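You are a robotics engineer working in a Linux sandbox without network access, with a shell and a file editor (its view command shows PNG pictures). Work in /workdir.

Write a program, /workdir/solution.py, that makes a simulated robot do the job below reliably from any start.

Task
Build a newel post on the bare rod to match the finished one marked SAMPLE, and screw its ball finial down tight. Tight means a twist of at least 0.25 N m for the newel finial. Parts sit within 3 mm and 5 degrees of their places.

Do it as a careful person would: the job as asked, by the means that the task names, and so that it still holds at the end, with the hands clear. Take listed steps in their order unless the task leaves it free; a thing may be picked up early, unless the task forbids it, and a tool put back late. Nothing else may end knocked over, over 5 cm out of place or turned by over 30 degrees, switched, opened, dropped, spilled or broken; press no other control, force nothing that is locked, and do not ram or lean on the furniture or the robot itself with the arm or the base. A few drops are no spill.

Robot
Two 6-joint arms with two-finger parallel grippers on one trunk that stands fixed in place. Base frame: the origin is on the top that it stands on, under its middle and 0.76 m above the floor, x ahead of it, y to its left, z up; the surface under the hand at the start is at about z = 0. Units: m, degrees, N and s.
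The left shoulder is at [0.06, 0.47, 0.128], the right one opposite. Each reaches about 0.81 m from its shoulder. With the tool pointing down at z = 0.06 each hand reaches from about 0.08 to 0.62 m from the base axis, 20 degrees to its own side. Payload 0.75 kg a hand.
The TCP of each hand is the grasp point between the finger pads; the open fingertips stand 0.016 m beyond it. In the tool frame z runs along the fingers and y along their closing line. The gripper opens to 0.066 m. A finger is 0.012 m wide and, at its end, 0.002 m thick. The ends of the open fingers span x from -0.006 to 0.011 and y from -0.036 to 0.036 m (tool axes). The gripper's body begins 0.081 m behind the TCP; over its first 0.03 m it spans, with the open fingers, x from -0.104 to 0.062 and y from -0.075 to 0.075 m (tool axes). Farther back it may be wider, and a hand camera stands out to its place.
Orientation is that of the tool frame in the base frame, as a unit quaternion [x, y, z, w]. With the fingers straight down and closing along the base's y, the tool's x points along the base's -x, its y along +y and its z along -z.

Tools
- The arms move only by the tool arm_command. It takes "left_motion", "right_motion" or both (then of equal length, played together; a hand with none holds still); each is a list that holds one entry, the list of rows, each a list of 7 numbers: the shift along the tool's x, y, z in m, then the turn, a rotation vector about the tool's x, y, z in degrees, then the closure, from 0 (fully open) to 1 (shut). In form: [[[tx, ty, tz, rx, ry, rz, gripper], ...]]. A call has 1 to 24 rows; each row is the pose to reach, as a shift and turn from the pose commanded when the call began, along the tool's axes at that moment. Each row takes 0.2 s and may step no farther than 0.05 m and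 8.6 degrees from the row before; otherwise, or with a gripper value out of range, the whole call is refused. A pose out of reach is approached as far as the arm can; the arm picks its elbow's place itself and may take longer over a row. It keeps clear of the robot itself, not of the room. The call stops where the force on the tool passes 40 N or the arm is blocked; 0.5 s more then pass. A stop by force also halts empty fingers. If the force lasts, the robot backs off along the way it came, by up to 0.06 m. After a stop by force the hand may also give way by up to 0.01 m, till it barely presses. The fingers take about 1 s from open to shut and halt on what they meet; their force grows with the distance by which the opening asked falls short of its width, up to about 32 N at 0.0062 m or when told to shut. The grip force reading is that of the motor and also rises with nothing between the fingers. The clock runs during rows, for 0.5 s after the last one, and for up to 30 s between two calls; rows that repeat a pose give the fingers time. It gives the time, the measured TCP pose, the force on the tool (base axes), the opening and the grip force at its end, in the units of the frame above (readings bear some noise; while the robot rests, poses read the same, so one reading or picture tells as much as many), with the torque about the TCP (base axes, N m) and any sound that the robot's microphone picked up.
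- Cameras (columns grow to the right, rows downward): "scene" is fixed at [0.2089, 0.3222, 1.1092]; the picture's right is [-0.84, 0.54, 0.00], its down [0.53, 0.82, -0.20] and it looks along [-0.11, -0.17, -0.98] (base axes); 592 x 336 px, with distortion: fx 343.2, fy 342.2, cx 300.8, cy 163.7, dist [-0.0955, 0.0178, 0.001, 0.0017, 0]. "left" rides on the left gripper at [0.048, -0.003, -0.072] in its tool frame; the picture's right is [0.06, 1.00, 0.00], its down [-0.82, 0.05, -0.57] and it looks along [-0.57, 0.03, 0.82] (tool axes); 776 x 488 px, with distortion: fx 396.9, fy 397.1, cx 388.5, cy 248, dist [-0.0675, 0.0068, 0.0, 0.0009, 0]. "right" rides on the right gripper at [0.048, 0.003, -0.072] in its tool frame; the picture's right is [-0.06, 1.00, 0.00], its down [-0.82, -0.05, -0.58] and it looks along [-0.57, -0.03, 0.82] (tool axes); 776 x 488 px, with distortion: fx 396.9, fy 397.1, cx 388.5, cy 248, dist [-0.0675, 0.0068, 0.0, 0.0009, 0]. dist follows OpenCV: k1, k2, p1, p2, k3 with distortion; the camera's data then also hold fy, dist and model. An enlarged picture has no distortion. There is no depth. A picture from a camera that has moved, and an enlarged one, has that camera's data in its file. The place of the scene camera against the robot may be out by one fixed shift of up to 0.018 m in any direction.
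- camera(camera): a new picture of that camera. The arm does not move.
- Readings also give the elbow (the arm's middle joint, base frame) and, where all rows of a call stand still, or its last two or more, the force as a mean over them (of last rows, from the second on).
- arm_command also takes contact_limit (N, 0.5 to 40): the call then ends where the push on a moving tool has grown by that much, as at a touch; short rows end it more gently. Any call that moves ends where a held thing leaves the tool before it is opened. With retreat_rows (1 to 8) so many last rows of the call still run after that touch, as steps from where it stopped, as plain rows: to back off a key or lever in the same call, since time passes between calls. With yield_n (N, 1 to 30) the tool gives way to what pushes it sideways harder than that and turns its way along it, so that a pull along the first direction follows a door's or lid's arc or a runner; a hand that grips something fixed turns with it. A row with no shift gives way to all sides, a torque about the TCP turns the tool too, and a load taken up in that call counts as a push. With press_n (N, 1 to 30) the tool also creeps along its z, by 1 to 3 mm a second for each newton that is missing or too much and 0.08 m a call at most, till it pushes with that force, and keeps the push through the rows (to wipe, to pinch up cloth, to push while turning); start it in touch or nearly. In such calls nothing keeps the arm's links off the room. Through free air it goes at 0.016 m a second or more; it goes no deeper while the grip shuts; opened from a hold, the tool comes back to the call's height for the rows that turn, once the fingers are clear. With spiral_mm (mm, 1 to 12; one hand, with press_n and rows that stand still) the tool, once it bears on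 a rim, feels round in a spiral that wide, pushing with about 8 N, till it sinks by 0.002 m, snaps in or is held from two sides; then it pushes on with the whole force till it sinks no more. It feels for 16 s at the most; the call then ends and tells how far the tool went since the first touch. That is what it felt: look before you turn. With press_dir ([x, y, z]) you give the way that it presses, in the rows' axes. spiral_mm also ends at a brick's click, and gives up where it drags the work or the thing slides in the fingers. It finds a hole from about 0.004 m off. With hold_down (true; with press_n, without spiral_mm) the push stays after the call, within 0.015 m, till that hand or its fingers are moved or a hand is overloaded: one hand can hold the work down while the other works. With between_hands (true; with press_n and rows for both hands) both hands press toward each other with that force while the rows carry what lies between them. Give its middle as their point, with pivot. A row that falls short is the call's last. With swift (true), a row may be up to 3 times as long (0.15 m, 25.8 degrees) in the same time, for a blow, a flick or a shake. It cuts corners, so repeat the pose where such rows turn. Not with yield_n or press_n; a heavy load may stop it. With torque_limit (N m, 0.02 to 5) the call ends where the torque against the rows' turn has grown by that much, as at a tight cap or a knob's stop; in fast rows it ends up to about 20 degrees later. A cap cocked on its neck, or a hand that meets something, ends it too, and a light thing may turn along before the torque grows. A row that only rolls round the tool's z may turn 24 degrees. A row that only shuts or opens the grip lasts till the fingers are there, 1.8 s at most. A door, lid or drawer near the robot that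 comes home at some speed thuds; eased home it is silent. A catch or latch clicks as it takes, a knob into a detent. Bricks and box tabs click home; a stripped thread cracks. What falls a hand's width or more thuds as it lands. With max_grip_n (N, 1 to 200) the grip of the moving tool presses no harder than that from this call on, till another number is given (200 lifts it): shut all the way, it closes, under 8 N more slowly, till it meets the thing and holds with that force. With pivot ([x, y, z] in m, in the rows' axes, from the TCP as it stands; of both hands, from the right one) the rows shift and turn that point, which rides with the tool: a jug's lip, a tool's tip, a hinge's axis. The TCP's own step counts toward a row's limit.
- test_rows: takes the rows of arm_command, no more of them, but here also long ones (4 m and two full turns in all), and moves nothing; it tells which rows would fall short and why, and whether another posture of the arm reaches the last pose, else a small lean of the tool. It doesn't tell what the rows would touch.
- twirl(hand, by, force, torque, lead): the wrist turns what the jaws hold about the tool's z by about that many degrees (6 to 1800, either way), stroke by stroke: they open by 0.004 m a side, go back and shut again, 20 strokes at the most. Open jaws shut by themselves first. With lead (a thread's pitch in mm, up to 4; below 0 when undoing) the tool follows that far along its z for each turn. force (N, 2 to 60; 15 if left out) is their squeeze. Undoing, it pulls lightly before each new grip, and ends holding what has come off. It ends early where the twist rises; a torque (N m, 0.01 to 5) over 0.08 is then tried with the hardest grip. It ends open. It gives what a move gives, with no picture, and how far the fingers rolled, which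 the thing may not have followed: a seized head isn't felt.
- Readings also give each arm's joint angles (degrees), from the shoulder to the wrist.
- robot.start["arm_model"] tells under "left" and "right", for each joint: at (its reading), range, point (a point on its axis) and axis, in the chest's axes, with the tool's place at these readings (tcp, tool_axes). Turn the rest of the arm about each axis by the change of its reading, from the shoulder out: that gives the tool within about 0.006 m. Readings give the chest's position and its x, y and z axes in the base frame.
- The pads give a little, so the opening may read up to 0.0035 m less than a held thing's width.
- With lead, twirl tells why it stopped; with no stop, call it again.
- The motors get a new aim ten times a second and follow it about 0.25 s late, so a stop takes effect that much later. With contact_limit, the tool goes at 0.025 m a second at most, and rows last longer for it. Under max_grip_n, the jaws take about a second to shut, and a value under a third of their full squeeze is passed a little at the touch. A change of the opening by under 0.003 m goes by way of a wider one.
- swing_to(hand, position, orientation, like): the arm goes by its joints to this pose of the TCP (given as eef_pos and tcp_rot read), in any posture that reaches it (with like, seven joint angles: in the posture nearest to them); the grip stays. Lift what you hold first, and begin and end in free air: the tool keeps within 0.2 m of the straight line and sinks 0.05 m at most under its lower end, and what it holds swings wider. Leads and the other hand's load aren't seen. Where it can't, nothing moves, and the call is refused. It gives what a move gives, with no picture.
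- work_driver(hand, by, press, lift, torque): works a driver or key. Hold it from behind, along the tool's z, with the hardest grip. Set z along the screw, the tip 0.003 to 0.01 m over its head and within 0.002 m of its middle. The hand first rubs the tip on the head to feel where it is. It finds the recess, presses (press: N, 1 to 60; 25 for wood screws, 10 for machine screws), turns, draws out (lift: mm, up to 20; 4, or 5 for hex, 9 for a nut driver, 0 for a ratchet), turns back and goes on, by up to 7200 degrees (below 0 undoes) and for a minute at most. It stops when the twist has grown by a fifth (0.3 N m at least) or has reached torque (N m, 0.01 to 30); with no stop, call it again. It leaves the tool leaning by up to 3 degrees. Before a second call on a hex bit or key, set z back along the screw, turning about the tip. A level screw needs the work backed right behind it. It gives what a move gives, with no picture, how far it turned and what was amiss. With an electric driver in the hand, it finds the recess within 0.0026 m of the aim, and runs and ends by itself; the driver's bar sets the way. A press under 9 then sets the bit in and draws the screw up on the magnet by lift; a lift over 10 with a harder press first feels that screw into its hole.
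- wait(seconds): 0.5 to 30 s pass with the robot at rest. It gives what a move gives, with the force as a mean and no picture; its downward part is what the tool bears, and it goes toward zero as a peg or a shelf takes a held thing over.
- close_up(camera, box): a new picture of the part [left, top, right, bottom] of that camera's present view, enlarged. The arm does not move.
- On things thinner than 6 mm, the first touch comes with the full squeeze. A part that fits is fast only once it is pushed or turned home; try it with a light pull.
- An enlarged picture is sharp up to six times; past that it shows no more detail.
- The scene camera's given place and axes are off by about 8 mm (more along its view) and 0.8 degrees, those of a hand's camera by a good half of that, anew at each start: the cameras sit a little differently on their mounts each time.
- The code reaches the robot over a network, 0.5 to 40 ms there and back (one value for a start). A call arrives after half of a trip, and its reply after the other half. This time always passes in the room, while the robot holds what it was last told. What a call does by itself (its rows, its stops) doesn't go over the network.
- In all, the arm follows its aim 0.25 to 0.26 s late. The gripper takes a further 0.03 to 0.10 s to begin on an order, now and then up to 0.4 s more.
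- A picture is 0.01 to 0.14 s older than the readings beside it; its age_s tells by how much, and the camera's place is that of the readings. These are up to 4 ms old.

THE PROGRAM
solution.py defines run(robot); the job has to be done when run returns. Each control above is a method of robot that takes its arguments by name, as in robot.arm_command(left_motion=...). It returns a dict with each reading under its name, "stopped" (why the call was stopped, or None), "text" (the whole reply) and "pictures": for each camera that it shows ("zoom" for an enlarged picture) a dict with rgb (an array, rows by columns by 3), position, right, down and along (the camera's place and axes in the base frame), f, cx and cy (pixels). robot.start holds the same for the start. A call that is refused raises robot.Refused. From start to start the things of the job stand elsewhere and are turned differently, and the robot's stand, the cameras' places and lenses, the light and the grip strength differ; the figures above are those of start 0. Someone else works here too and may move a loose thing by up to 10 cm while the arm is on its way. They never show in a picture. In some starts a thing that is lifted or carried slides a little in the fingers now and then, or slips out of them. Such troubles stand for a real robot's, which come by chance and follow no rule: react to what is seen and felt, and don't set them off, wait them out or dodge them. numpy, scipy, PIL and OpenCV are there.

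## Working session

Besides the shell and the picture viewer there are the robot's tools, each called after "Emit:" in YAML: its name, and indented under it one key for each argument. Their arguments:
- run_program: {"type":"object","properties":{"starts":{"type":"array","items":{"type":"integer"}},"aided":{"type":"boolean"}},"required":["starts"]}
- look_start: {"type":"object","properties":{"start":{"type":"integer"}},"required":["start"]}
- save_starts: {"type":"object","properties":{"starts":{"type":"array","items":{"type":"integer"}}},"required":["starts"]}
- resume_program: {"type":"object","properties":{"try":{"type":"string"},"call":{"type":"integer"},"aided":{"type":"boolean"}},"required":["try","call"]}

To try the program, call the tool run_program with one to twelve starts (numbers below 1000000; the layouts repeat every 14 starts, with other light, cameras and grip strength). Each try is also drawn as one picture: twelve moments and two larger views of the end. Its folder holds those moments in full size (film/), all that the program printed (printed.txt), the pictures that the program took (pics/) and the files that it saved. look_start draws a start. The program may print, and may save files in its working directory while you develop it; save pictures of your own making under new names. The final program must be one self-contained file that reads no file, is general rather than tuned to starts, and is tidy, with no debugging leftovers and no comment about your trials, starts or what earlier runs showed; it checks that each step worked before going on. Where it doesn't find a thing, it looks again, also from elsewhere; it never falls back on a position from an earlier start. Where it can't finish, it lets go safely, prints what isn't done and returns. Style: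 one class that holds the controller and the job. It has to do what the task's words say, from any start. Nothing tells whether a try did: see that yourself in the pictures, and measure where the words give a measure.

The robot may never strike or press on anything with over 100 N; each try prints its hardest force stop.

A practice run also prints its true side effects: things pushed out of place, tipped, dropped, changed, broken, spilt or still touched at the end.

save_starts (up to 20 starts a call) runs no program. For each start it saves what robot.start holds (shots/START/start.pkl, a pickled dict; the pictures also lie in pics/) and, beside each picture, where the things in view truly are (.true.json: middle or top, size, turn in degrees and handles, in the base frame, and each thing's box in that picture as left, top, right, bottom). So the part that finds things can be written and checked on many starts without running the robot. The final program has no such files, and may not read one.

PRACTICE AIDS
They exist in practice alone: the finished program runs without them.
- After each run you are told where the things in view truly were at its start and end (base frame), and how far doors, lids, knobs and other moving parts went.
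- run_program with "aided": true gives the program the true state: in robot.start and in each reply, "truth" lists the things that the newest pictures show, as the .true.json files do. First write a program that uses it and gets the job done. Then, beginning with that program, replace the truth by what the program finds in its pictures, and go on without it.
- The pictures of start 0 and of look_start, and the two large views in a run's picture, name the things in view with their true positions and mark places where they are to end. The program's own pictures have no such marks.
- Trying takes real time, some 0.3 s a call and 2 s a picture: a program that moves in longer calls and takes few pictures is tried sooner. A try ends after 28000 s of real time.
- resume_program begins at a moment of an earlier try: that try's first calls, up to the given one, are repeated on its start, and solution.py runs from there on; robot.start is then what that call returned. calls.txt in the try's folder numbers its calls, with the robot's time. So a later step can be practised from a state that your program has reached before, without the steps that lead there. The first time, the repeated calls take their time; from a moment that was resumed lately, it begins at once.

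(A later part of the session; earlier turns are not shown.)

```bash
cd /workdir && cat src/c_ctrl.py
```

```text
# ---------------------------------------------------------------- the controller and the job

class NewelBuilder:
    """Drives the robot and builds the post. A step that fails raises RuntimeError."""

    def __init__(self, robot):
        self.robot = robot
        self.readings = robot.start
        self.arms = [self.describe_arm(hand) for hand in ("left", "right")]
        self.rod = None             # where the plate with the rod was seen last
        self.sample = None          # where the sample stands
        self.order = list(PARTS)    # the sample's parts from the bottom up, once it has been read
        self.loose = {}             # where the parts that are still to be fitted stand
        self.stack = []             # the parts on the rod, from the bottom up

    def describe_arm(self, hand):
        model, picture = self.robot.start["arm_model"][hand], self.robot.start["pictures"][hand]
        tcp, tool = np.array(self.readings[hand + "_eef_pos"]), np.array(model["tool_axes"]).T
        shoulder = np.add(self.readings["chest position"], model["point"][1])
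        camera = make_view(picture)
        return SimpleNamespace(
            hand=hand, shoulder=shoulder, side=np.sign(shoulder[1]), sense=np.sign(model["axis"][0][2]),
            command=(tcp, tool), closure=0.0, trend=np.zeros(6), offsets=np.zeros(6),
            lag=np.stack([JOINT_SAG, JOINT_PLAY], 1),
            lag_doubt=np.array([np.diag([0.2, 0.03 + 0.15 * play]) ** 2 for play in JOINT_PLAY]),
            mount=tool.T @ (camera.position - tcp), mount_axes=tool.T @ camera.axes,
            mount_twist=np.zeros(3), post=None, backdrop=None, held=None)

    def other(self, arm):
        return self.arms[arm is self.arms[0]]

    def nearest_arm(self, point):
        return min(self.arms, key=lambda arm: np.linalg.norm(arm.shoulder - point))

    # ------------------------------------------------------------ commanding the soft arms

    def call(self, control, **arguments):
        try:
            reply = getattr(self.robot, control)(**arguments)
        except self.robot.Refused as refusal:
            raise RuntimeError(f"{control} was refused: {refusal}") from refusal
        if "left_eef_pos" in reply:
            self.readings = reply
        return reply

    def reading(self, arm, name):
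        return np.array(self.readings[f"{arm.hand}_{name}"], float)

    def joints(self, arm):
        """The joint readings, made finer with the TCP reading."""
        coarse = np.delete(self.reading(arm, "joint angles"), 2)
        fine = inverse_kinematics(arm, self.reading(arm, "eef_pos"), forward_kinematics(arm, coarse)[1])
        return fine if fine is not None and np.abs(fine - coarse).max() < 2 else coarse

    def pose(self, arm):
        """Where the TCP truly is, as far as the calibration knows."""
        return forward_kinematics(arm, self.joints(arm) + arm.offsets)

    def aim(self, arm, q, point, axes):
        """The joint readings of a pose, and the command that gets there from q against friction."""
        goal = inverse_kinematics(arm, point, axes)
        if goal is None:
            raise RuntimeError(f"the {arm.hand} arm can't reach {np.round(point, 3)}")
        goal = goal - arm.offsets
        arm.trend = np.where(np.abs(goal - q) > 0.03, np.sign(goal - q), arm.trend)
        return goal, goal + arm.lag[:, 0] + arm.trend * arm.lag[:, 1]

    def learn_lag(self, arm, before):
        """Update each joint's sag and play from the move just made, as a Kalman filter does."""
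        q, commanded = self.joints(arm), inverse_kinematics(arm, *arm.command)
        if commanded is None or np.abs(commanded - q).max() > 12:
            return
        for joint, (lag, doubt) in enumerate(zip(arm.lag, arm.lag_doubt)):
            share = np.array([1.0, arm.trend[joint]])
            surprise = commanded[joint] - q[joint] - share @ lag
            sliding = (q[joint] - before[joint]) * arm.trend[joint] > 0.08
            if sliding or surprise * arm.trend[joint] > 0:
                gain = doubt @ share / (share @ doubt @ share + JOINT_SCATTER[joint] ** 2)
                lag += gain * surprise
                doubt -= np.outer(gain, share @ doubt)

    def doubt_sag(self, arm, distance):
        """The sag changes with the posture, and with the load as if the hand had gone some way."""
        arm.lag_doubt[:, 0, 0] += (distance * SAG_PER_METRE) ** 2 + 0.02**2

    def send(self, arm, poses, **options):
        """Command a run of poses as rows. Gives the reason if the robot stopped short."""
        rows, last = [], arm.command
        for pose in poses:
            rows += straight_line(last, pose, 0.048, 25 if options.get("swift") else 8.3)
            last = pose
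        for first in range(0, len(rows), 24):
            batch, (origin, frame) = rows[first:first + 24], arm.command
            motion = [np.r_[frame.T @ (point - origin), to_rotvec(frame.T @ axes), arm.closure].tolist()
                      for point, axes in batch]
            reply = self.call("arm_command", **{arm.hand + "_motion": [motion]}, **options)
            arm.command = batch[-1]
            if reply["stopped"] or "out of reach" in reply["text"]:
                lag = 0 if reply["stopped"] else arm.lag[:, 0] + arm.trend * arm.lag[:, 1]
                arm.command = forward_kinematics(arm, self.joints(arm) + lag)
                arm.lag_doubt[:, 0, 0] += 0.3**2
                return reply["stopped"] or "a pose was out of reach"
        return None

    def follow(self, arm, path, free=True, **options):
        """Take the true TCP through these poses. Says whether a limit on the torque ended the move.

        In free air the arm's sag is learnt on the way.
        """
        q = start = self.joints(arm)
        commands = []
        for pose in path:
            q, command = self.aim(arm, q, *pose)
            commands.append(forward_kinematics(arm, command))
        self.doubt_sag(arm, min(np.linalg.norm(path[-1][0] - self.pose(arm)[0]), 0.2))
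        stopped = self.send(arm, commands, **options)
        if arm.held and self.reading(arm, "gripper_width") < arm.held.width - 0.008:
            name, arm.held = arm.held.name, None
            raise RuntimeError(f"the {name} slipped out of the fingers")
        if stopped and not ("torque_limit" in options and "torque" in stopped):
            raise RuntimeError(f"the {arm.hand} arm was stopped: {stopped}")
        if free:
            self.learn_lag(arm, start)
        return bool(stopped)

    def move(self, arm, point, axes, step=0.025, free=True):
        self.follow(arm, straight_line(self.pose(arm), (point, axes), step, 6.0), free)

    def settle(self, arm, point, axes, tolerance=0.0007):
        """Move to a pose close by and correct until the readings agree with it sideways."""
        for _ in range(4):
            self.move(arm, point, axes, 0.005)
            if np.linalg.norm((self.pose(arm)[0] - point) * [1, 1, 0.3]) < tolerance:
                break

    def set_jaws(self, arm, opening, force=200):
        """Open or shut the jaws where the hand is, and give the opening that they come to."""
        arm.closure = float(np.clip(1 - opening / FULL_OPENING, 0, 1))
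        self.send(arm, [arm.command] * 4, max_grip_n=force)
        return float(self.reading(arm, "gripper_width"))

    # ------------------------------------------------------------ keeping clear

    def obstacles(self, but=None):
        """Everything known to stand on the bench, as upright cylinders."""
        posts = [(*place[:2], PARTS[name].radius, place[2] + PARTS[name].height)
                 for name, place in self.loose.items() if name != but]
        if self.sample is not None:
            posts.append((*self.sample[:2], POST_RADIUS, top_of(PARTS)))
        if self.rod is not None and but != "post":
            posts += [(*self.rod[:2], ROD_RADIUS, ROD_TOP), (*self.rod[:2], POST_RADIUS, top_of(self.stack))]
        return np.array(posts + ROBOT_POSTS)

    def room(self, arm, pose, opening=None, but=None):
        """How far the arm, and what it holds, stays from everything else at this pose."""
        q = inverse_kinematics(arm, *pose, margin=3.0)
        if q is None:
            return -1.0
        opening = (1 - arm.closure) * FULL_OPENING if opening is None else opening
        front = finger_points(arm.held.width if arm.held else opening)
        if arm.held:
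            front = np.vstack([front, surface_points(PARTS[arm.held.name]) @ arm.held.axes.T + arm.held.position])
        body, front = (points @ pose[1].T + pose[0] for points in (HAND_BODY, front))
        posts, links = self.obstacles(but), link_points(arm, q)
        other = self.other(arm)
        tcp, tool = self.pose(other)
        neighbour = np.vstack([link_points(other, self.joints(other) + other.offsets), HAND_BODY[::3] @ tool.T + tcp])
        return min(gap_to_posts(body, posts), gap_to_posts(front, posts), body[:, 2].min() - BOARD_TOP,
                   gap_to_posts(links, posts) - LINK_RADIUS, np.linalg.norm(links[-1] - arm.shoulder) - LEAST_REACH,
                   cdist(np.vstack([body, front, links]), neighbour).min() - LINK_RADIUS)

    def travel(self, arm, point, axes):
        """Go by the joints to a pose in free air, in as wide an arc as it takes to keep clear."""
        start, goal = self.joints(arm) + arm.offsets, inverse_kinematics(arm, point, axes)
        if goal is None:
            raise RuntimeError(f"the {arm.hand} arm can't reach {np.round(point, 3)}")
        t = np.linspace(0, 1, int(np.linalg.norm(goal - start) / 7) + 4)[1:, None]
        wanted = min(0.03, self.room(arm, (point, axes)), max(self.room(arm, self.pose(arm)), 0.01)) - 0.003
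        bulges = sorted(itertools.product((0, -15, 15), (0, -10, -25, 15), (0, -15, -35, 20)), key=np.linalg.norm)
        best = None, 0.003
        for bulge in bulges:
            path = [forward_kinematics(arm, q) for q in start + t * (goal - start) + 4 * t * (1 - t) * [*bulge, 0, 0, 0]]
            room = min(self.room(arm, pose) for pose in path)
            best = max(best, (path, room), key=lambda plan: plan[1])
            if room > wanted:
                break
        if best[0] is None:
            raise RuntimeError(f"the {arm.hand} arm has no clear way to {np.round(point, 3)}")
        self.follow(arm, best[0])

    def rise(self, arm, height):
        """Lift the hand straight up to this height, or as far as it reaches."""
        point, axes = self.pose(arm)
        path = straight_line((point, axes), (np.array([*point[:2], max(height, point[2])]), axes), 0.02, 6.0)
        path = list(itertools.takewhile(lambda pose: inverse_kinematics(arm, *pose, margin=3.0) is not None, path))
        if path:
            self.follow(arm, path)

    def park(self, arm):
        self.travel(arm, np.array([arm.shoulder[0] + 0.3, arm.shoulder[1], CLEAR_HEIGHT]), leaning_tool(180, 0))

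    # ------------------------------------------------------------ looking

    def camera_pose(self, arm, q, offsets, twist):
        tcp, tool = forward_kinematics(arm, q + offsets)
        tips = np.array([PAD_X, 0, 0.016])
        mount = tips + from_rotvec(twist) @ (arm.mount - tips)
        return tcp + tool @ mount, tool @ from_rotvec(twist) @ arm.mount_axes

    def calibrated(self, arm, picture):
        """A picture from the hand's camera as a view at its true pose, with the fingers masked."""
        q = self.joints(arm)
        view = make_view(picture, *self.camera_pose(arm, q, arm.offsets, arm.mount_twist))
        view.q, (tcp, tool) = q, self.pose(arm)
        opening = float(self.reading(arm, "gripper_width"))
        for side in (-1, 1):
            outline = FINGER_OUTLINE * [1, side, 1] + [0, side * opening / 2, 0]
            a, b, c, d = project(view, outline @ tool.T + tcp)
            far = 2 * view.focal[0]
            corners = np.array([b + far * unit(a - b), b, c, c + far * unit(d - c)])
            cv2.fillPoly(view.blind, [corners.round().astype(np.int32)], 1)
        view.blind = cv2.dilate(view.blind, np.ones((9, 9), np.uint8))
        return view

    def look(self, arm):
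        return self.calibrated(arm, self.call("camera", camera=arm.hand)["pictures"][arm.hand])

    def box_around(self, arm, point):
        """The part of the hand camera's picture that shows a hand's width around the point."""
        lens = make_view(self.robot.start["pictures"][arm.hand],
                         *self.camera_pose(arm, self.joints(arm), arm.offsets, arm.mount_twist))
        size = np.array(lens.blind.shape[::-1])
        reach = 0.065 * lens.focal[0] / np.linalg.norm(point - lens.position)
        middle = np.clip(project(lens, point), reach, size - reach)
        return [int(edge) for edge in (*(middle - reach), *(middle + reach))]

    def look_closely(self, arm, box):
        view = self.calibrated(arm, self.call("close_up", camera=arm.hand, box=box)["pictures"]["zoom"])
        view.box = box
        return view

    def viewing_pose(self, arm, target, distance, lean, azimuth):
        """The pose whose camera has the target in the middle of its picture."""
        tool = leaning_tool(azimuth, lean)
        return target - tool @ (arm.mount + distance * arm.mount_axes[:, 2]), tool

    def go_to_first(self, arm, poses, room=0.025):
        """Travel to the first of these poses that has room."""
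        pose = next((pose for pose in poses if self.room(arm, pose) > room), None)
        if pose is None:
            raise RuntimeError(f"the {arm.hand} hand has no room to look from")
        self.travel(arm, *pose)

    def look_down(self, arm, target, distance, lean, twist):
        """Look at a place from above, the fingers turned by about `twist` from the arm toward the back."""
        if np.linalg.norm((self.pose(self.other(arm))[0] - target)[:2]) < 0.19:
            self.park(self.other(arm))
        azimuth = bearing(target - arm.shoulder) - arm.side * twist
        self.go_to_first(arm, (self.viewing_pose(arm, target, distance + farther, lean, azimuth + change)
                               for farther in (0, 0.04, 0.08) for change in fan(15, 90)))
        return self.look(arm)

    def look_across(self, arm, foot, azimuth):
        """Look at a post from the side, from about this bearing."""
        self.go_to_first(arm, (self.viewing_pose(arm, foot + 0.14 * UP, 0.32, -34, azimuth + change)
                               for change in fan(10, 120)))
        return self.look(arm)

    # ------------------------------------------------------------ calibrating

    def calibrate(self, arm):
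        """Find the arm's joint offsets and its camera's mount from three views of the plate."""
        for shift in (0, 20, -20, 40):
            views, fits = [], []
            for distance, lean, twist in ((0.41, 40, 25), (0.38, 45, 70), (0.37, 25, 45)):
                view = self.look_down(arm, self.rod, distance, lean, twist + shift)
                fit = find_post(view, self.rod, 0.16, self.stack, 4)
                if fit:
                    views.append(view)
                    fits.append(fit)
                    self.rod = fit.position * [1, 1, 0]
            if len(fits) == 3:
                self.calibrate_mount(arm, views)
                if self.calibrate_joints(arm, views, fits):
                    return
        raise RuntimeError(f"the {arm.hand} hand's views of the plate don't agree")

    def calibrate_mount(self, arm, views):
        """Find where the camera sits on the hand from the open fingers, which are dark in every view."""
        darkest = np.minimum(np.max([view.rgb for view in views], axis=0), 110)
        view = make_view(self.robot.start["pictures"][arm.hand], arm.mount, arm.mount_axes, darkest)
        edges = finger_edges(float(self.reading(arm, "gripper_width")))
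        shifts = box_points((-0.015, 0.015), (-0.015, 0.015), (-0.015, 0.015), (37, 37, 16)) @ view.axes.T
        shift, _ = best_shift(view, edges, shifts, 3.0)
        fit = fit_pose(view, lambda camera: edges, shift, np.eye(3), 0.003, 0.5, (6, 4, 3, 2), PINCH)
        if fit.support > 0.6:
            arm.mount, arm.mount_axes = fit.axes.T @ (arm.mount - fit.position), fit.axes.T @ arm.mount_axes

    def calibrate_joints(self, arm, views, fits):
        """Fit the joints' offsets to views of a plate that stood still. Says whether they agree."""
        first = bearing(fits[0].axes[:, 0])

        def misfit(x):
            plate, flat = np.array([x[9], x[10], 0]) / 1000, turn("z", x[11])
            errors = [x[:3] / 0.7, x[3:6] / 3, x[6:9] / 0.4]
            for view, fit in zip(views, fits):
                seen = fit.axes @ turn("z", 90 * np.round((first - bearing(fit.axes[:, 0])) / 90))
                position, axes = self.camera_pose(arm, view.q, x[:6], x[6:9])
                errors += [(plate + flat @ seen.T @ (view.position - fit.position) - position) / 0.0015,
                           to_rotvec(flat @ seen.T @ view.axes @ axes.T) / 0.3]
            return np.concatenate(errors)

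        best = least_squares(misfit, np.r_[arm.offsets, arm.mount_twist, 1000 * self.rod[:2], first])
        agreed = np.abs(best.fun).max() < 3.5
        if agreed:
            arm.offsets, arm.mount_twist = best.x[:6], best.x[6:9]
            self.rod = np.array([*best.x[9:11], 0]) / 1000
        return agreed
```

```bash
cd /workdir && head -c 29000 src/d_job.py
```

```text
    # ------------------------------------------------------------ finding things

    def find_posts(self):
        """Look over the bench until the sample, known by its label, and the bare rod are found."""
        for arm in self.arms:
            self.rise(arm, CLEAR_HEIGHT)
        for (x, y), arm in itertools.product(SEARCH_SPOTS, self.arms):
            spot = np.array([x, arm.side * y, 0])
            view = self.look_down(arm, spot, 0.48, 35, 35)
            label = find_label(view, spot, 0.25)
            for plate in find_plates(view, spot, 0.25):
                if label is not None and np.linalg.norm(plate.position - label) < 0.09:
                    self.sample = plate.position * [1, 1, 0]
                elif self.sample is None or np.linalg.norm(plate.position - self.sample) > 0.12:
                    self.rod = plate.position * [1, 1, 0]
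            if self.rod is not None and self.sample is not None:
                return
        raise RuntimeError("the sample and the bare rod weren't both found")

    def read_sample(self, arm):
        for azimuth in (20, 40, 0, 60):
            view = self.look_across(arm, self.sample, -arm.side * azimuth)
            for plate in find_plates(view, self.sample, 0.12)[:1]:
                order, support = fit_sample(view, plate)
                if support > 0.55:
                    self.order, self.sample = order, plate.position * [1, 1, 0]
                    return
        raise RuntimeError("the order of the sample's parts couldn't be made out")

    def sight_post(self, arm, view, proof):
        """Find the post in a view, where it was or near there. Says whether it is where it was."""
        fit = arm.post and fit_post(view, arm.post.position, turn("z", bearing(arm.post.axes[:, 0])), self.stack, 0.5)
        if not (fit and proof(fit)):
            fit = find_post(view, self.rod, 0.13, self.stack, 0.5, proof)
        if fit is None or np.linalg.norm(fit.position - self.sample) < 0.1:
            return False
        before, arm.post, self.rod = self.rod, fit, fit.position * [1, 1, 0]
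        return np.linalg.norm(self.rod - before) < 0.025

    def sight_tip(self, arm, azimuth, lean):
        """Measure the rod's tip from close to where the hand will be when it threads a part."""
        for change in (0, 25, -25):
            tools = [leaning_tool(azimuth + change + more, lean) for more in fan(10, 60)]
            self.go_to_first(arm, ((self.rod + height * UP - 0.03 * heading(tool_angles(tool)[0]), tool)
                                   for height in (0.28, 0.31) for tool in tools), 0.015)
            if self.sight_post(arm, self.look(arm), is_post):
                return
        raise RuntimeError("the rod's tip isn't to be seen from above")

    def watch_post(self, arm, azimuth):
        """Put the arm where it sees the post from the side, about along this bearing."""
        for change in (0, 20, -20, 40):
            if self.sight_post(arm, self.look_across(arm, self.rod, azimuth + change), is_plate):
                return
        raise RuntimeError("the post isn't to be seen from the side")

    def check_loose(self, view):
        """Forget the parts that aren't where they were, of those that the view takes in."""
        for name, place in list(self.loose.items()):
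            part = PARTS[name]
            rim = circle_edges(place + part.grip * UP, part.radius, 12)[:, :3]
            if is_visible(view, project(view, rim)).all() and locate_part(view, part, place)[0] < FAINT:
                del self.loose[name]

    def survey(self, name):
        """Look over the loose parts until the named one is found, and the others if they show."""
        side = -np.sign(self.sample[1])
        spots = [np.array([x, sign * y, 0]) for sign in (side, -side) for x, y in SEARCH_SPOTS]
        if self.loose:
            spots.insert(0, np.mean(list(self.loose.values()), axis=0) * [1, 1, 0])
        evidence = dict.fromkeys(self.loose, PLAIN)

        def unsure():
            return [other for other in self.order
                    if other not in self.stack and (other not in self.loose or evidence[other] < PLAIN)]

        for count, spot in enumerate(spots):
            view = self.look_down(self.nearest_arm(spot), spot, 0.38, 40, 35 + 45 * (count % 2))
            self.check_loose(view)
            if unsure():
                taken = [self.rod, self.sample, *(self.loose[other] for other in self.loose if other not in unsure())]
                for other, (strength, place) in find_parts(view, unsure(), spot, 0.2, taken).items():
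                    if other not in self.loose or strength > evidence[other]:
                        evidence[other], self.loose[other] = strength, place
            if not unsure() or (name in self.loose and count >= 2):
                return
        raise RuntimeError(f"the {name} wasn't found standing anywhere")

    # ------------------------------------------------------------ planning the grip

    def grip_pose(self, name, foot, tool):
        """The TCP's pose that holds a standing part, with the fingertips just off the ground."""
        tips = np.array([[-0.005, 0, 0.016], [0.010, 0, 0.016]]) - PINCH
        height = max(PARTS[name].grip, 0.001 - (tips @ tool[2]).min())
        return foot + height * UP - tool @ PINCH, tool

    def opening_for(self, name):
        return min(2 * PARTS[name].radius + 0.016, FULL_OPENING)

    def plan_azimuth(self, arm, name):
        """The way the fingers point while they take the part down the rod."""
        def merit(azimuth):
            tool = leaning_tool(azimuth, THREADING_LEAN)
            room = min(self.room(arm, self.grip_pose(name, self.rod + height * UP, tool), self.opening_for(name), "post")
                       for height in np.linspace(top_of(self.stack) + 0.008, ROD_TOP + 0.03, 5))
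            return min(room, 0.015) - 0.0001 * abs(azimuth - favourite)

        favourite = bearing(self.rod - arm.shoulder) - arm.side * 55
        return max(favourite + np.array(fan(5, 150)), key=merit)

    def plan_grip(self, arm, name, azimuth, failed):
        """The tool's axes for picking a part up: with room, like those at the rod and unlike failed ones."""
        at_rod = inverse_kinematics(arm, *self.grip_pose(name, self.rod + ROD_TOP * UP, leaning_tool(azimuth, THREADING_LEAN)))
        if at_rod is None:
            raise RuntimeError(f"the {arm.hand} arm doesn't reach the rod")
        plans = []
        for lean, way in itertools.product((THREADING_LEAN, 40, 35, 30, 25, 15, 5), range(0, 360, 5)):
            point, tool = self.grip_pose(name, self.loose[name], leaning_tool(way, lean))
            room = self.room(arm, (point, tool), self.opening_for(name), name)
            if room > 0.002 and all(self.room(arm, (point + height * UP, tool), but=name) > 0.015 for height in (0.1, 0.2)):
                effort = np.abs(inverse_kinematics(arm, point, tool) - at_rod)[3:].max()
                repeats = sum(np.linalg.norm(to_rotvec(tool.T @ other)) < 15 for other in failed)
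                plans.append((min(room, 0.014) - 0.00002 * effort + 0.00012 * lean - 0.004 * repeats, tool))
        if not plans:
            raise RuntimeError(f"there is no room to take hold of the {name}")
        return max(plans, key=lambda plan: plan[0])[1]

    # ------------------------------------------------------------ picking a part up

    def pick(self, arm, name, tool):
        """Come down on the part, looking again on the way, and lift it."""
        part = PARTS[name]
        arm.closure = 1 - self.opening_for(name) / FULL_OPENING
        self.travel(arm, *self.grip_pose(name, self.loose[name] + 0.16 * UP, tool))
        for height, step, search in ((0.1, 0.03, 0.025), (0.045, 0.015, 0.006), (0.02, 0.007, 0.004), (0, 0.004, 0.003)):
            point, _ = self.grip_pose(name, self.loose[name] + height * UP, tool)
            self.move(arm, point, tool, step)
            if self.pose(arm)[0][2] > point[2] + 0.005 + 0.1 * height:
                raise RuntimeError(f"the hand met something on its way down to the {name}")
            view = self.look(arm)
            fit = fit_standing(view, part, self.loose[name], search)
            if fit.support < 0.5 or colour_match(view, part, fit.position) < 0.5:
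                del self.loose[name]
                raise RuntimeError(f"the {name} isn't where it was")
            self.loose[name] = fit.position
            if self.room(arm, self.grip_pose(name, fit.position, tool), but=name) < -0.002:
                raise RuntimeError(f"the {name} stands too close to something for this grip")
        self.settle(arm, *self.grip_pose(name, self.loose[name], tool), 0.0015)
        width = self.set_jaws(arm, 0)
        if abs(width + 0.001 - 2 * part.radius) > 0.005:
            raise RuntimeError(f"the jaws closed to {1000 * width:.0f} mm on the {name}")
        foot = fit_part(self.look(arm), part, self.loose.pop(name), 0.004, 0.004).position
        arm.held = SimpleNamespace(name=name, width=width, home=self.pose(arm), threaded=False)
        self.hold_at(arm, foot, np.eye(3))
        self.doubt_sag(arm, 0.1)
        self.rise(arm, foot[2] + 0.18)

    def held_pose(self, arm):
        tcp, tool = self.pose(arm)
        return tcp + tool @ arm.held.position, tool @ arm.held.axes

    def hold_at(self, arm, foot, axes):
        """Take note that the held part has this pose now."""
        tcp, tool = self.pose(arm)
        arm.held.position, arm.held.axes = tool.T @ (foot - tcp), tool.T @ axes

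    def carrying_pose(self, arm, foot, azimuth):
        """The TCP's pose that puts the held part upright with its foot at this point."""
        axis = arm.held.axes[:, 2]
        across = unit(np.array([0.0, 1.0, 0.0]) - axis * axis[1])
        tool = turn("z", azimuth) @ np.stack([np.cross(axis, across), -across, axis])
        return foot - tool @ arm.held.position, tool

    # ------------------------------------------------------------ putting it on the rod

    def watch_tip(self, watcher, view, search):
        """Measure the rod's tip in an enlarged view from the side."""
        tip = fit_tip(view, watcher.post.tip, self.stack, search)
        if tip.support < 0.4:
            raise RuntimeError("the top of the post isn't where it was")
        watcher.post.tip = tip.position

    def watch_held(self, arm, tip_shows=True):
        """Have the other hand's camera measure the held part against the rod's tip. Says whether it could."""
        watcher, part = self.other(arm), PARTS[arm.held.name]
        foot, axes = self.held_pose(arm)
        view = self.look_closely(watcher, watcher.backdrop.box)
        if tip_shows:
            self.watch_tip(watcher, view, 0.003)
        ignore_backdrop(view, watcher.backdrop)
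        expected = watcher.post.tip + foot - arm.post.tip
        fit = fit_from_side(view, part, expected, axes, 0.014, 18)
        if fit.support < 0.35:
            return False
        toward, *seen = side_axes(view, expected)
        tool = self.pose(arm)[1]
        forward = np.stack([heading(tool_angles(tool)[0]), UP], 1)
        shift = forward @ np.linalg.solve(seen @ forward, seen @ (fit.position - expected))
        spin = to_rotvec(fit.axes @ axes.T) @ toward * (tool[:, 1] @ toward) * tool[:, 1]
        self.hold_at(arm, foot + shift, from_rotvec(spin) @ axes)
        return True

    def bring_over_rod(self, arm, azimuth):
        """Carry the held part to just over the rod, under the eyes of the other hand."""
        watcher = self.other(arm)
        watcher.backdrop = self.look_closely(watcher, self.box_around(watcher, watcher.post.tip + 0.02 * UP))
        self.watch_tip(watcher, watcher.backdrop, 0.008)
        self.travel(arm, *self.carrying_pose(arm, arm.post.tip + 0.04 * UP, azimuth))
        before = watcher.post
        if (not self.sight_post(watcher, self.look(watcher), is_plate)
                or np.linalg.norm(watcher.post.position - before.position) > 0.012):
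            raise RuntimeError("the plate isn't where it was")
        watcher.post = before
        self.move(arm, *self.carrying_pose(arm, arm.post.tip + 0.025 * UP, azimuth), 0.005)
        self.watch_held(arm)

    def thread(self, arm, azimuth):
        """Feel the held part onto the rod's tip."""
        tip = arm.post.tip
        entry, push = (0.0015, 0.008) if arm.held.name == FINIAL else (0.008, 0.013)
        for nudge in (0, 0.002, -0.002, 0.004, -0.004):
            target = tip + nudge * heading(azimuth + 90)
            self.move(arm, *self.carrying_pose(arm, target + 0.012 * UP, azimuth), 0.005)
            self.watch_held(arm)
            self.settle(arm, *self.carrying_pose(arm, target + 0.005 * UP, azimuth))
            self.move(arm, *self.carrying_pose(arm, target - push * UP, azimuth), 0.002, free=False)
            seen = self.watch_held(arm, tip_shows=False)
            foot = self.held_pose(arm)[0]
            if tip[2] - foot[2] > entry and (seen or arm.held.name != FINIAL):
                arm.held.threaded, arm.post.tip = True, np.array([*foot[:2], tip[2]])
                return
            self.move(arm, *self.carrying_pose(arm, target + 0.016 * UP, azimuth), 0.005)
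        raise RuntimeError(f"the {arm.held.name} didn't go onto the rod")

    def on_rod(self, arm, height):
        """The point on the rod at this height over the bench."""
        return arm.post.tip + (height - ROD_TOP) * UP

    def slide_down(self, arm, height, azimuth):
        """Take the threaded part down to this height, or as far as there is room for the hand."""
        start = self.held_pose(arm)[0][2] - self.on_rod(arm, 0)[2]
        for level in np.linspace(start, height, int(abs(start - height) / 0.035) + 2)[1:]:
            foot = self.on_rod(arm, level)
            self.move(arm, *self.carrying_pose(arm, foot, azimuth), 0.005, free=False)
            if self.held_pose(arm)[0][2] > foot[2] + 0.008:
                raise RuntimeError(f"the {arm.held.name} stuck on the rod")

    def pivot_held(self, arm, lean):
        """With the part on the rod and the grip eased, lean the fingers further about their pads."""
        tcp, tool = self.pose(arm)
        foot, _ = self.held_pose(arm)
        azimuth, start = tool_angles(tool)
        pads = foot + UP * np.clip((tcp + tool @ PINCH - foot)[2], 0, PARTS[arm.held.name].height)
        pinch = tool.T @ (pads - tcp)
        self.set_jaws(arm, 0, 5)
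        tools = [leaning_tool(azimuth, angle) for angle in np.linspace(start, lean, int(abs(lean - start) / 1.5) + 2)]
        self.follow(arm, [(pads - axes @ pinch, axes) for axes in tools[1:]], free=False)
        self.set_jaws(arm, 0)
        self.hold_at(arm, foot, np.eye(3))

    def lower(self, arm, azimuth):
        """Take the threaded part down to its seat, with the fingers leaning so that the rod passes the hand."""
        seat = top_of(self.stack)
        point, tool = self.carrying_pose(arm, self.on_rod(arm, seat), azimuth)
        if gap_to_posts(HAND_BODY @ tool.T + point, [(*arm.post.tip[:2], ROD_RADIUS, arm.post.tip[2])]) < 0.005:
            self.slide_down(arm, ROD_TOP - PARTS[arm.held.name].height - 0.008, azimuth)
            self.pivot_held(arm, THREADING_LEAN + 1)
        self.slide_down(arm, seat, azimuth)

    def free_hand(self, arm):
        """Let go of what the hand holds, on the rod or else where it came from, and back away."""
        held = arm.held
        if held and not held.threaded:
            point, tool = held.home
            self.rise(arm, point[2] + 0.16)
            self.travel(arm, point + 0.16 * UP, tool)
            self.move(arm, point + 0.02 * UP, tool, 0.015)
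            self.move(arm, point, tool, 0.003, free=False)
            self.loose[held.name] = self.held_pose(arm)[0]
        self.set_jaws(arm, self.opening_for(held.name) if held else FULL_OPENING)
        arm.held = None
        self.doubt_sag(arm, 0.1)
        point, tool = self.pose(arm)
        if held and held.threaded:
            self.move(arm, point - 0.06 * tool[:, 2], tool, 0.008)
        arm.closure = 0.0
        self.rise(arm, 0.27)

    def height_on_rod(self, watcher, name):
        """How far the part sits above its seat, as seen from the side; None if it isn't there."""
        part, below = PARTS[name], (top_of(self.stack) - ROD_TOP) * UP
        view = self.look_closely(watcher, self.box_around(watcher, watcher.post.tip + below + 0.01 * UP))
        if name == FINIAL:
            self.watch_tip(watcher, view, 0.008)
            seat = watcher.post.tip + below
        else:
            seat = watcher.post.position + top_of(self.stack) * watcher.post.axes[:, 2]
        fit = fit_from_side(view, part, seat + 0.005 * UP, np.eye(3), 0.01, 0)
        if fit.support < 0.45 or colour_match(view, part, fit.position) < 0.5:
            return None
        return fit.position[2] - seat[2]

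    def is_fitted(self, watcher, name, azimuth):
        """Whether the part rests on its seat, or the finial on the rod's tip."""
        for change in (0, 25, -25):
            self.watch_post(watcher, azimuth + change)
            height = self.height_on_rod(watcher, name)
            if height is not None and height < (0.0108 if name == FINIAL else 0.004):
                return True
        return False

    def put_on(self, name):
        """Put the next part on the rod, starting over whenever something goes amiss."""
        failed = []
        for _ in range(ATTEMPTS):
            self.survey(name)
            arm = self.nearest_arm(self.loose[name])
            azimuth = self.plan_azimuth(arm, name)
            watcher, sideways, carried = self.other(arm), azimuth + arm.side * 90, False
            try:
                tool = self.plan_grip(arm, name, azimuth, failed)
                self.watch_post(watcher, sideways)
                self.sight_tip(arm, azimuth, tool_angles(tool)[1])
                failed.append(tool)
                self.pick(arm, name, tool)
                self.bring_over_rod(arm, azimuth)
                carried = True
                self.thread(arm, azimuth)
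                if name != FINIAL:
                    self.lower(arm, azimuth)
            except RuntimeError as trouble:
                print(f"Setback: {trouble}.")
            self.free_hand(arm)
            if carried and name not in self.loose and self.is_fitted(watcher, name, sideways):
                return
        raise RuntimeError(f"the {name} couldn't be put on the rod")

    # ------------------------------------------------------------ screwing the finial down

    def turning_pose(self, azimuth, lean, back=0.0):
        """The TCP's pose with the finial's ball between the pads, or so far back from there."""
        tool = leaning_tool(azimuth, lean)
        return self.loose[FINIAL] + PARTS[FINIAL].grip * UP - (BALL_DEPTH + back) * tool[:, 2], tool

    def plan_strokes(self):
        """The arm, the lean and the first and last azimuth of the longest stroke that has room."""
        plans = []
        for arm, lean in itertools.product(self.arms, (0, 10, 20, 30, 40, -10, -20)):
            self.loose[FINIAL] = arm.post.position + FINIAL_START * UP
            first = before = None
            for azimuth in range(360, -360, -10):
                point, tool = self.turning_pose(azimuth, lean)
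                q = inverse_kinematics(arm, point, tool)
                if min(self.room(arm, (point + rise * UP, tool), but=FINIAL) for rise in (-0.012, 0.01)) < 0.012:
                    first = None
                    continue
                if first is None or np.abs(q - before).max() > 40:
                    first = azimuth
                before = q
                if 40 <= first - azimuth <= 300:
                    plans.append(SimpleNamespace(arm=arm, lean=lean, first=first, last=azimuth))
        if not plans:
            raise RuntimeError("there is no room to turn the finial")
        return max(plans, key=lambda plan: plan.first - plan.last - 3 * abs(plan.lean))

    def see_ball(self, arm, search):
        fit = fit_part(self.look(arm), PARTS[FINIAL], self.loose[FINIAL], search, 0.004)
        if fit.support < 0.4:
            raise RuntimeError("the finial isn't to be seen between the fingers")
        self.loose[FINIAL] = fit.position

    def way_to_ball(self, plan):
        """An azimuth of the stroke, and a lean, at which the hand can stand back from the ball."""
        for more, azimuth in itertools.product((0, 10, 20, 30), range(plan.last, plan.first + 1, 10)):
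            if self.room(plan.arm, self.turning_pose(azimuth, plan.lean + more, 0.06)) > 0.012:
                return azimuth, plan.lean + more
        raise RuntimeError("there is no way to the finial")

    def reach_ball(self, plan, azimuth, lean):
        """Put the open fingers round the ball, looking again on the way."""
        self.travel(plan.arm, *self.turning_pose(azimuth, lean, 0.06))
        for search, back in ((0.02, 0.03), (0.006, 0.012), (0.004, 0.0)):
            self.see_ball(plan.arm, search)
            self.move(plan.arm, *self.turning_pose(azimuth, lean if back > 0.02 else plan.lean, back), 0.008)

    def sweep(self, plan, end, step, press=None, **options):
        """Turn the hand about the ball to this azimuth. A hand that grips follows the thread and presses down."""
        start = plan.last + (tool_angles(self.pose(plan.arm)[1])[0] - plan.last + 30) % 360 - 30
        path = []
        for azimuth in np.linspace(start, end, int(abs(end - start) / step) + 2)[1:]:
            point, tool = self.turning_pose(azimuth, plan.lean)
            sink = 0 if press is None else press + THREAD_PITCH * (start - azimuth) / 360
            path.append((point - sink * UP, tool))
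        return self.follow(plan.arm, path, free=press is None, swift=step > 8, **options)

    def regrip(self, plan, azimuth, force):
        """Take hold of the ball afresh. Gives the twist that the joints' friction alone shows."""
        self.sweep(plan, min(azimuth + 6, plan.first), 24)
        self.see_ball(plan.arm, 0.003)
        self.sweep(plan, azimuth, 2)
        idle = self.twist(plan)
        self.settle(plan.arm, *self.turning_pose(azimuth, plan.lean), 0.0015)
        if abs(self.set_jaws(plan.arm, 0, force) + 0.001 - 2 * PARTS[FINIAL].radius) > 0.004:
            raise RuntimeError("the jaws didn't close on the ball")
        return idle

    def twist(self, plan):
        """The torque against screwing down, as the wrist's last joint bears it."""
        axis = self.pose(plan.arm)[1][:, 2]
        return self.reading(plan.arm, "moment") @ axis / axis[2]

    def finial_gap(self, watcher):
        gap = self.height_on_rod(watcher, FINIAL)
        if gap is None:
            raise RuntimeError("the finial isn't to be seen on the rod")
        return gap

    def run_down(self, plan, gap, force):
        """Turn the finial with a light grip, stroke by stroke, until it meets its seat."""
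        seat, stroke = self.loose[FINIAL][2] - gap, plan.first - plan.last
        for turned in range(0, 3600, stroke):
            self.regrip(plan, plan.first, force)
            left = self.loose[FINIAL][2] - seat
            if gap - left < THREAD_PITCH * turned / 720 - 0.002:
                raise RuntimeError("the finial doesn't go down the thread")
            resisted = self.sweep(plan, plan.last, 24 if left > 0.003 else 6, 0.002, torque_limit=0.15)
            if resisted and left > 0.003:
                self.sweep(plan, plan.first, 6, 0.002)
            self.set_jaws(plan.arm, 0.06)
            if resisted and left <= 0.003:
                return
        raise RuntimeError("the finial didn't meet its seat")

    def wring(self, plan):
        """With a firm grip, turn on in small steps until the twist is well over the one asked for.

        The hand presses down the while, which keeps the plate from turning on the bench.
        """
        idle, twists = self.regrip(plan, plan.first - 6, 200), [0.0]
        for azimuth in range(plan.first - 10, max(plan.last, plan.first - 90), -4):
            self.sweep(plan, azimuth, 2, min(0.004 + 0.001 * len(twists), 0.012))
            twists.append(self.twist(plan) - idle)
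            if min(twists[-2:]) > 1.5 * TIGHT_TORQUE:
                return twists[-1]
        raise RuntimeError(f"the finial's twist rose to only {max(twists):.2f} N m")

    def tighten(self, force):
        """Screw the finial down from wherever it is on the thread, and give the twist that it took."""
        self.loose[FINIAL] = self.rod + FINIAL_START * UP
        for arm in sorted(self.arms, key=lambda arm: np.linalg.norm(self.pose(arm)[0] - self.loose[FINIAL])):
            self.watch_post(arm, arm.side * 50)
        plan = self.plan_strokes()
        arm, watcher = plan.arm, self.other(plan.arm)
        gap = self.finial_gap(watcher)
        self.loose[FINIAL] = arm.post.position + (top_of(self.stack) + gap) * UP
        way_in = self.way_to_ball(plan)
        self.reach_ball(plan, *way_in)
        try:
            self.run_down(plan, gap, force)
            twist = self.wring(plan)
        finally:
            self.set_jaws(arm, FULL_OPENING)
            self.sweep(plan, way_in[0], 24)
            self.move(arm, *self.turning_pose(*way_in, 0.06), 0.008)
        self.park(arm)
        if self.finial_gap(watcher) > 0.001:
            raise RuntimeError("the finial is tight on the thread but not down on its seat")
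        return twist

    def fit_finial(self):
        """Put the finial on and screw it down, starting over whenever something goes amiss."""
        self.put_on(FINIAL)
        for attempt in range(ATTEMPTS):
            try:
                return self.tighten(8 + 4 * attempt)
            except RuntimeError as trouble:
                print(f"Setback: {trouble}.")
            watcher = max(self.arms, key=lambda arm: np.linalg.norm(self.pose(arm)[0] - self.rod))
            if not self.is_fitted(watcher, FINIAL, watcher.side * 50):
                del self.loose[FINIAL]
                self.put_on(FINIAL)
        raise RuntimeError("the finial couldn't be screwed down tight")

    # ------------------------------------------------------------ the job

    def build(self):
        self.find_posts()
        reader = self.nearest_arm(self.sample)
        self.calibrate(reader)
        self.read_sample(reader)
        self.calibrate(self.other(reader))
        for name in self.order[:-1]:
            self.put_on(name)
            self.stack.append(name)
        return self.fit_finial()

    def run(self):
        try:
            twist = self.build()
            print(f"The post is built, and its finial is screwed down with {twist:.2f} N m.")
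        except RuntimeError as trouble:
            missing = ", ".join(name for name in self.order if name not in self.stack)
            print(f"Giving up: {trouble}. Not done: {missing}.")
        for arm in self.arms:
            try:
                if arm.held:
                    self.free_hand(arm)
                self.park(arm)
            except RuntimeError as trouble:
                print(f"The {arm.hand} arm stays where it is: {trouble}.")
```

```bash
cd /workdir && tail -c +29001 src/d_job.py
```

```text
(no output)
```

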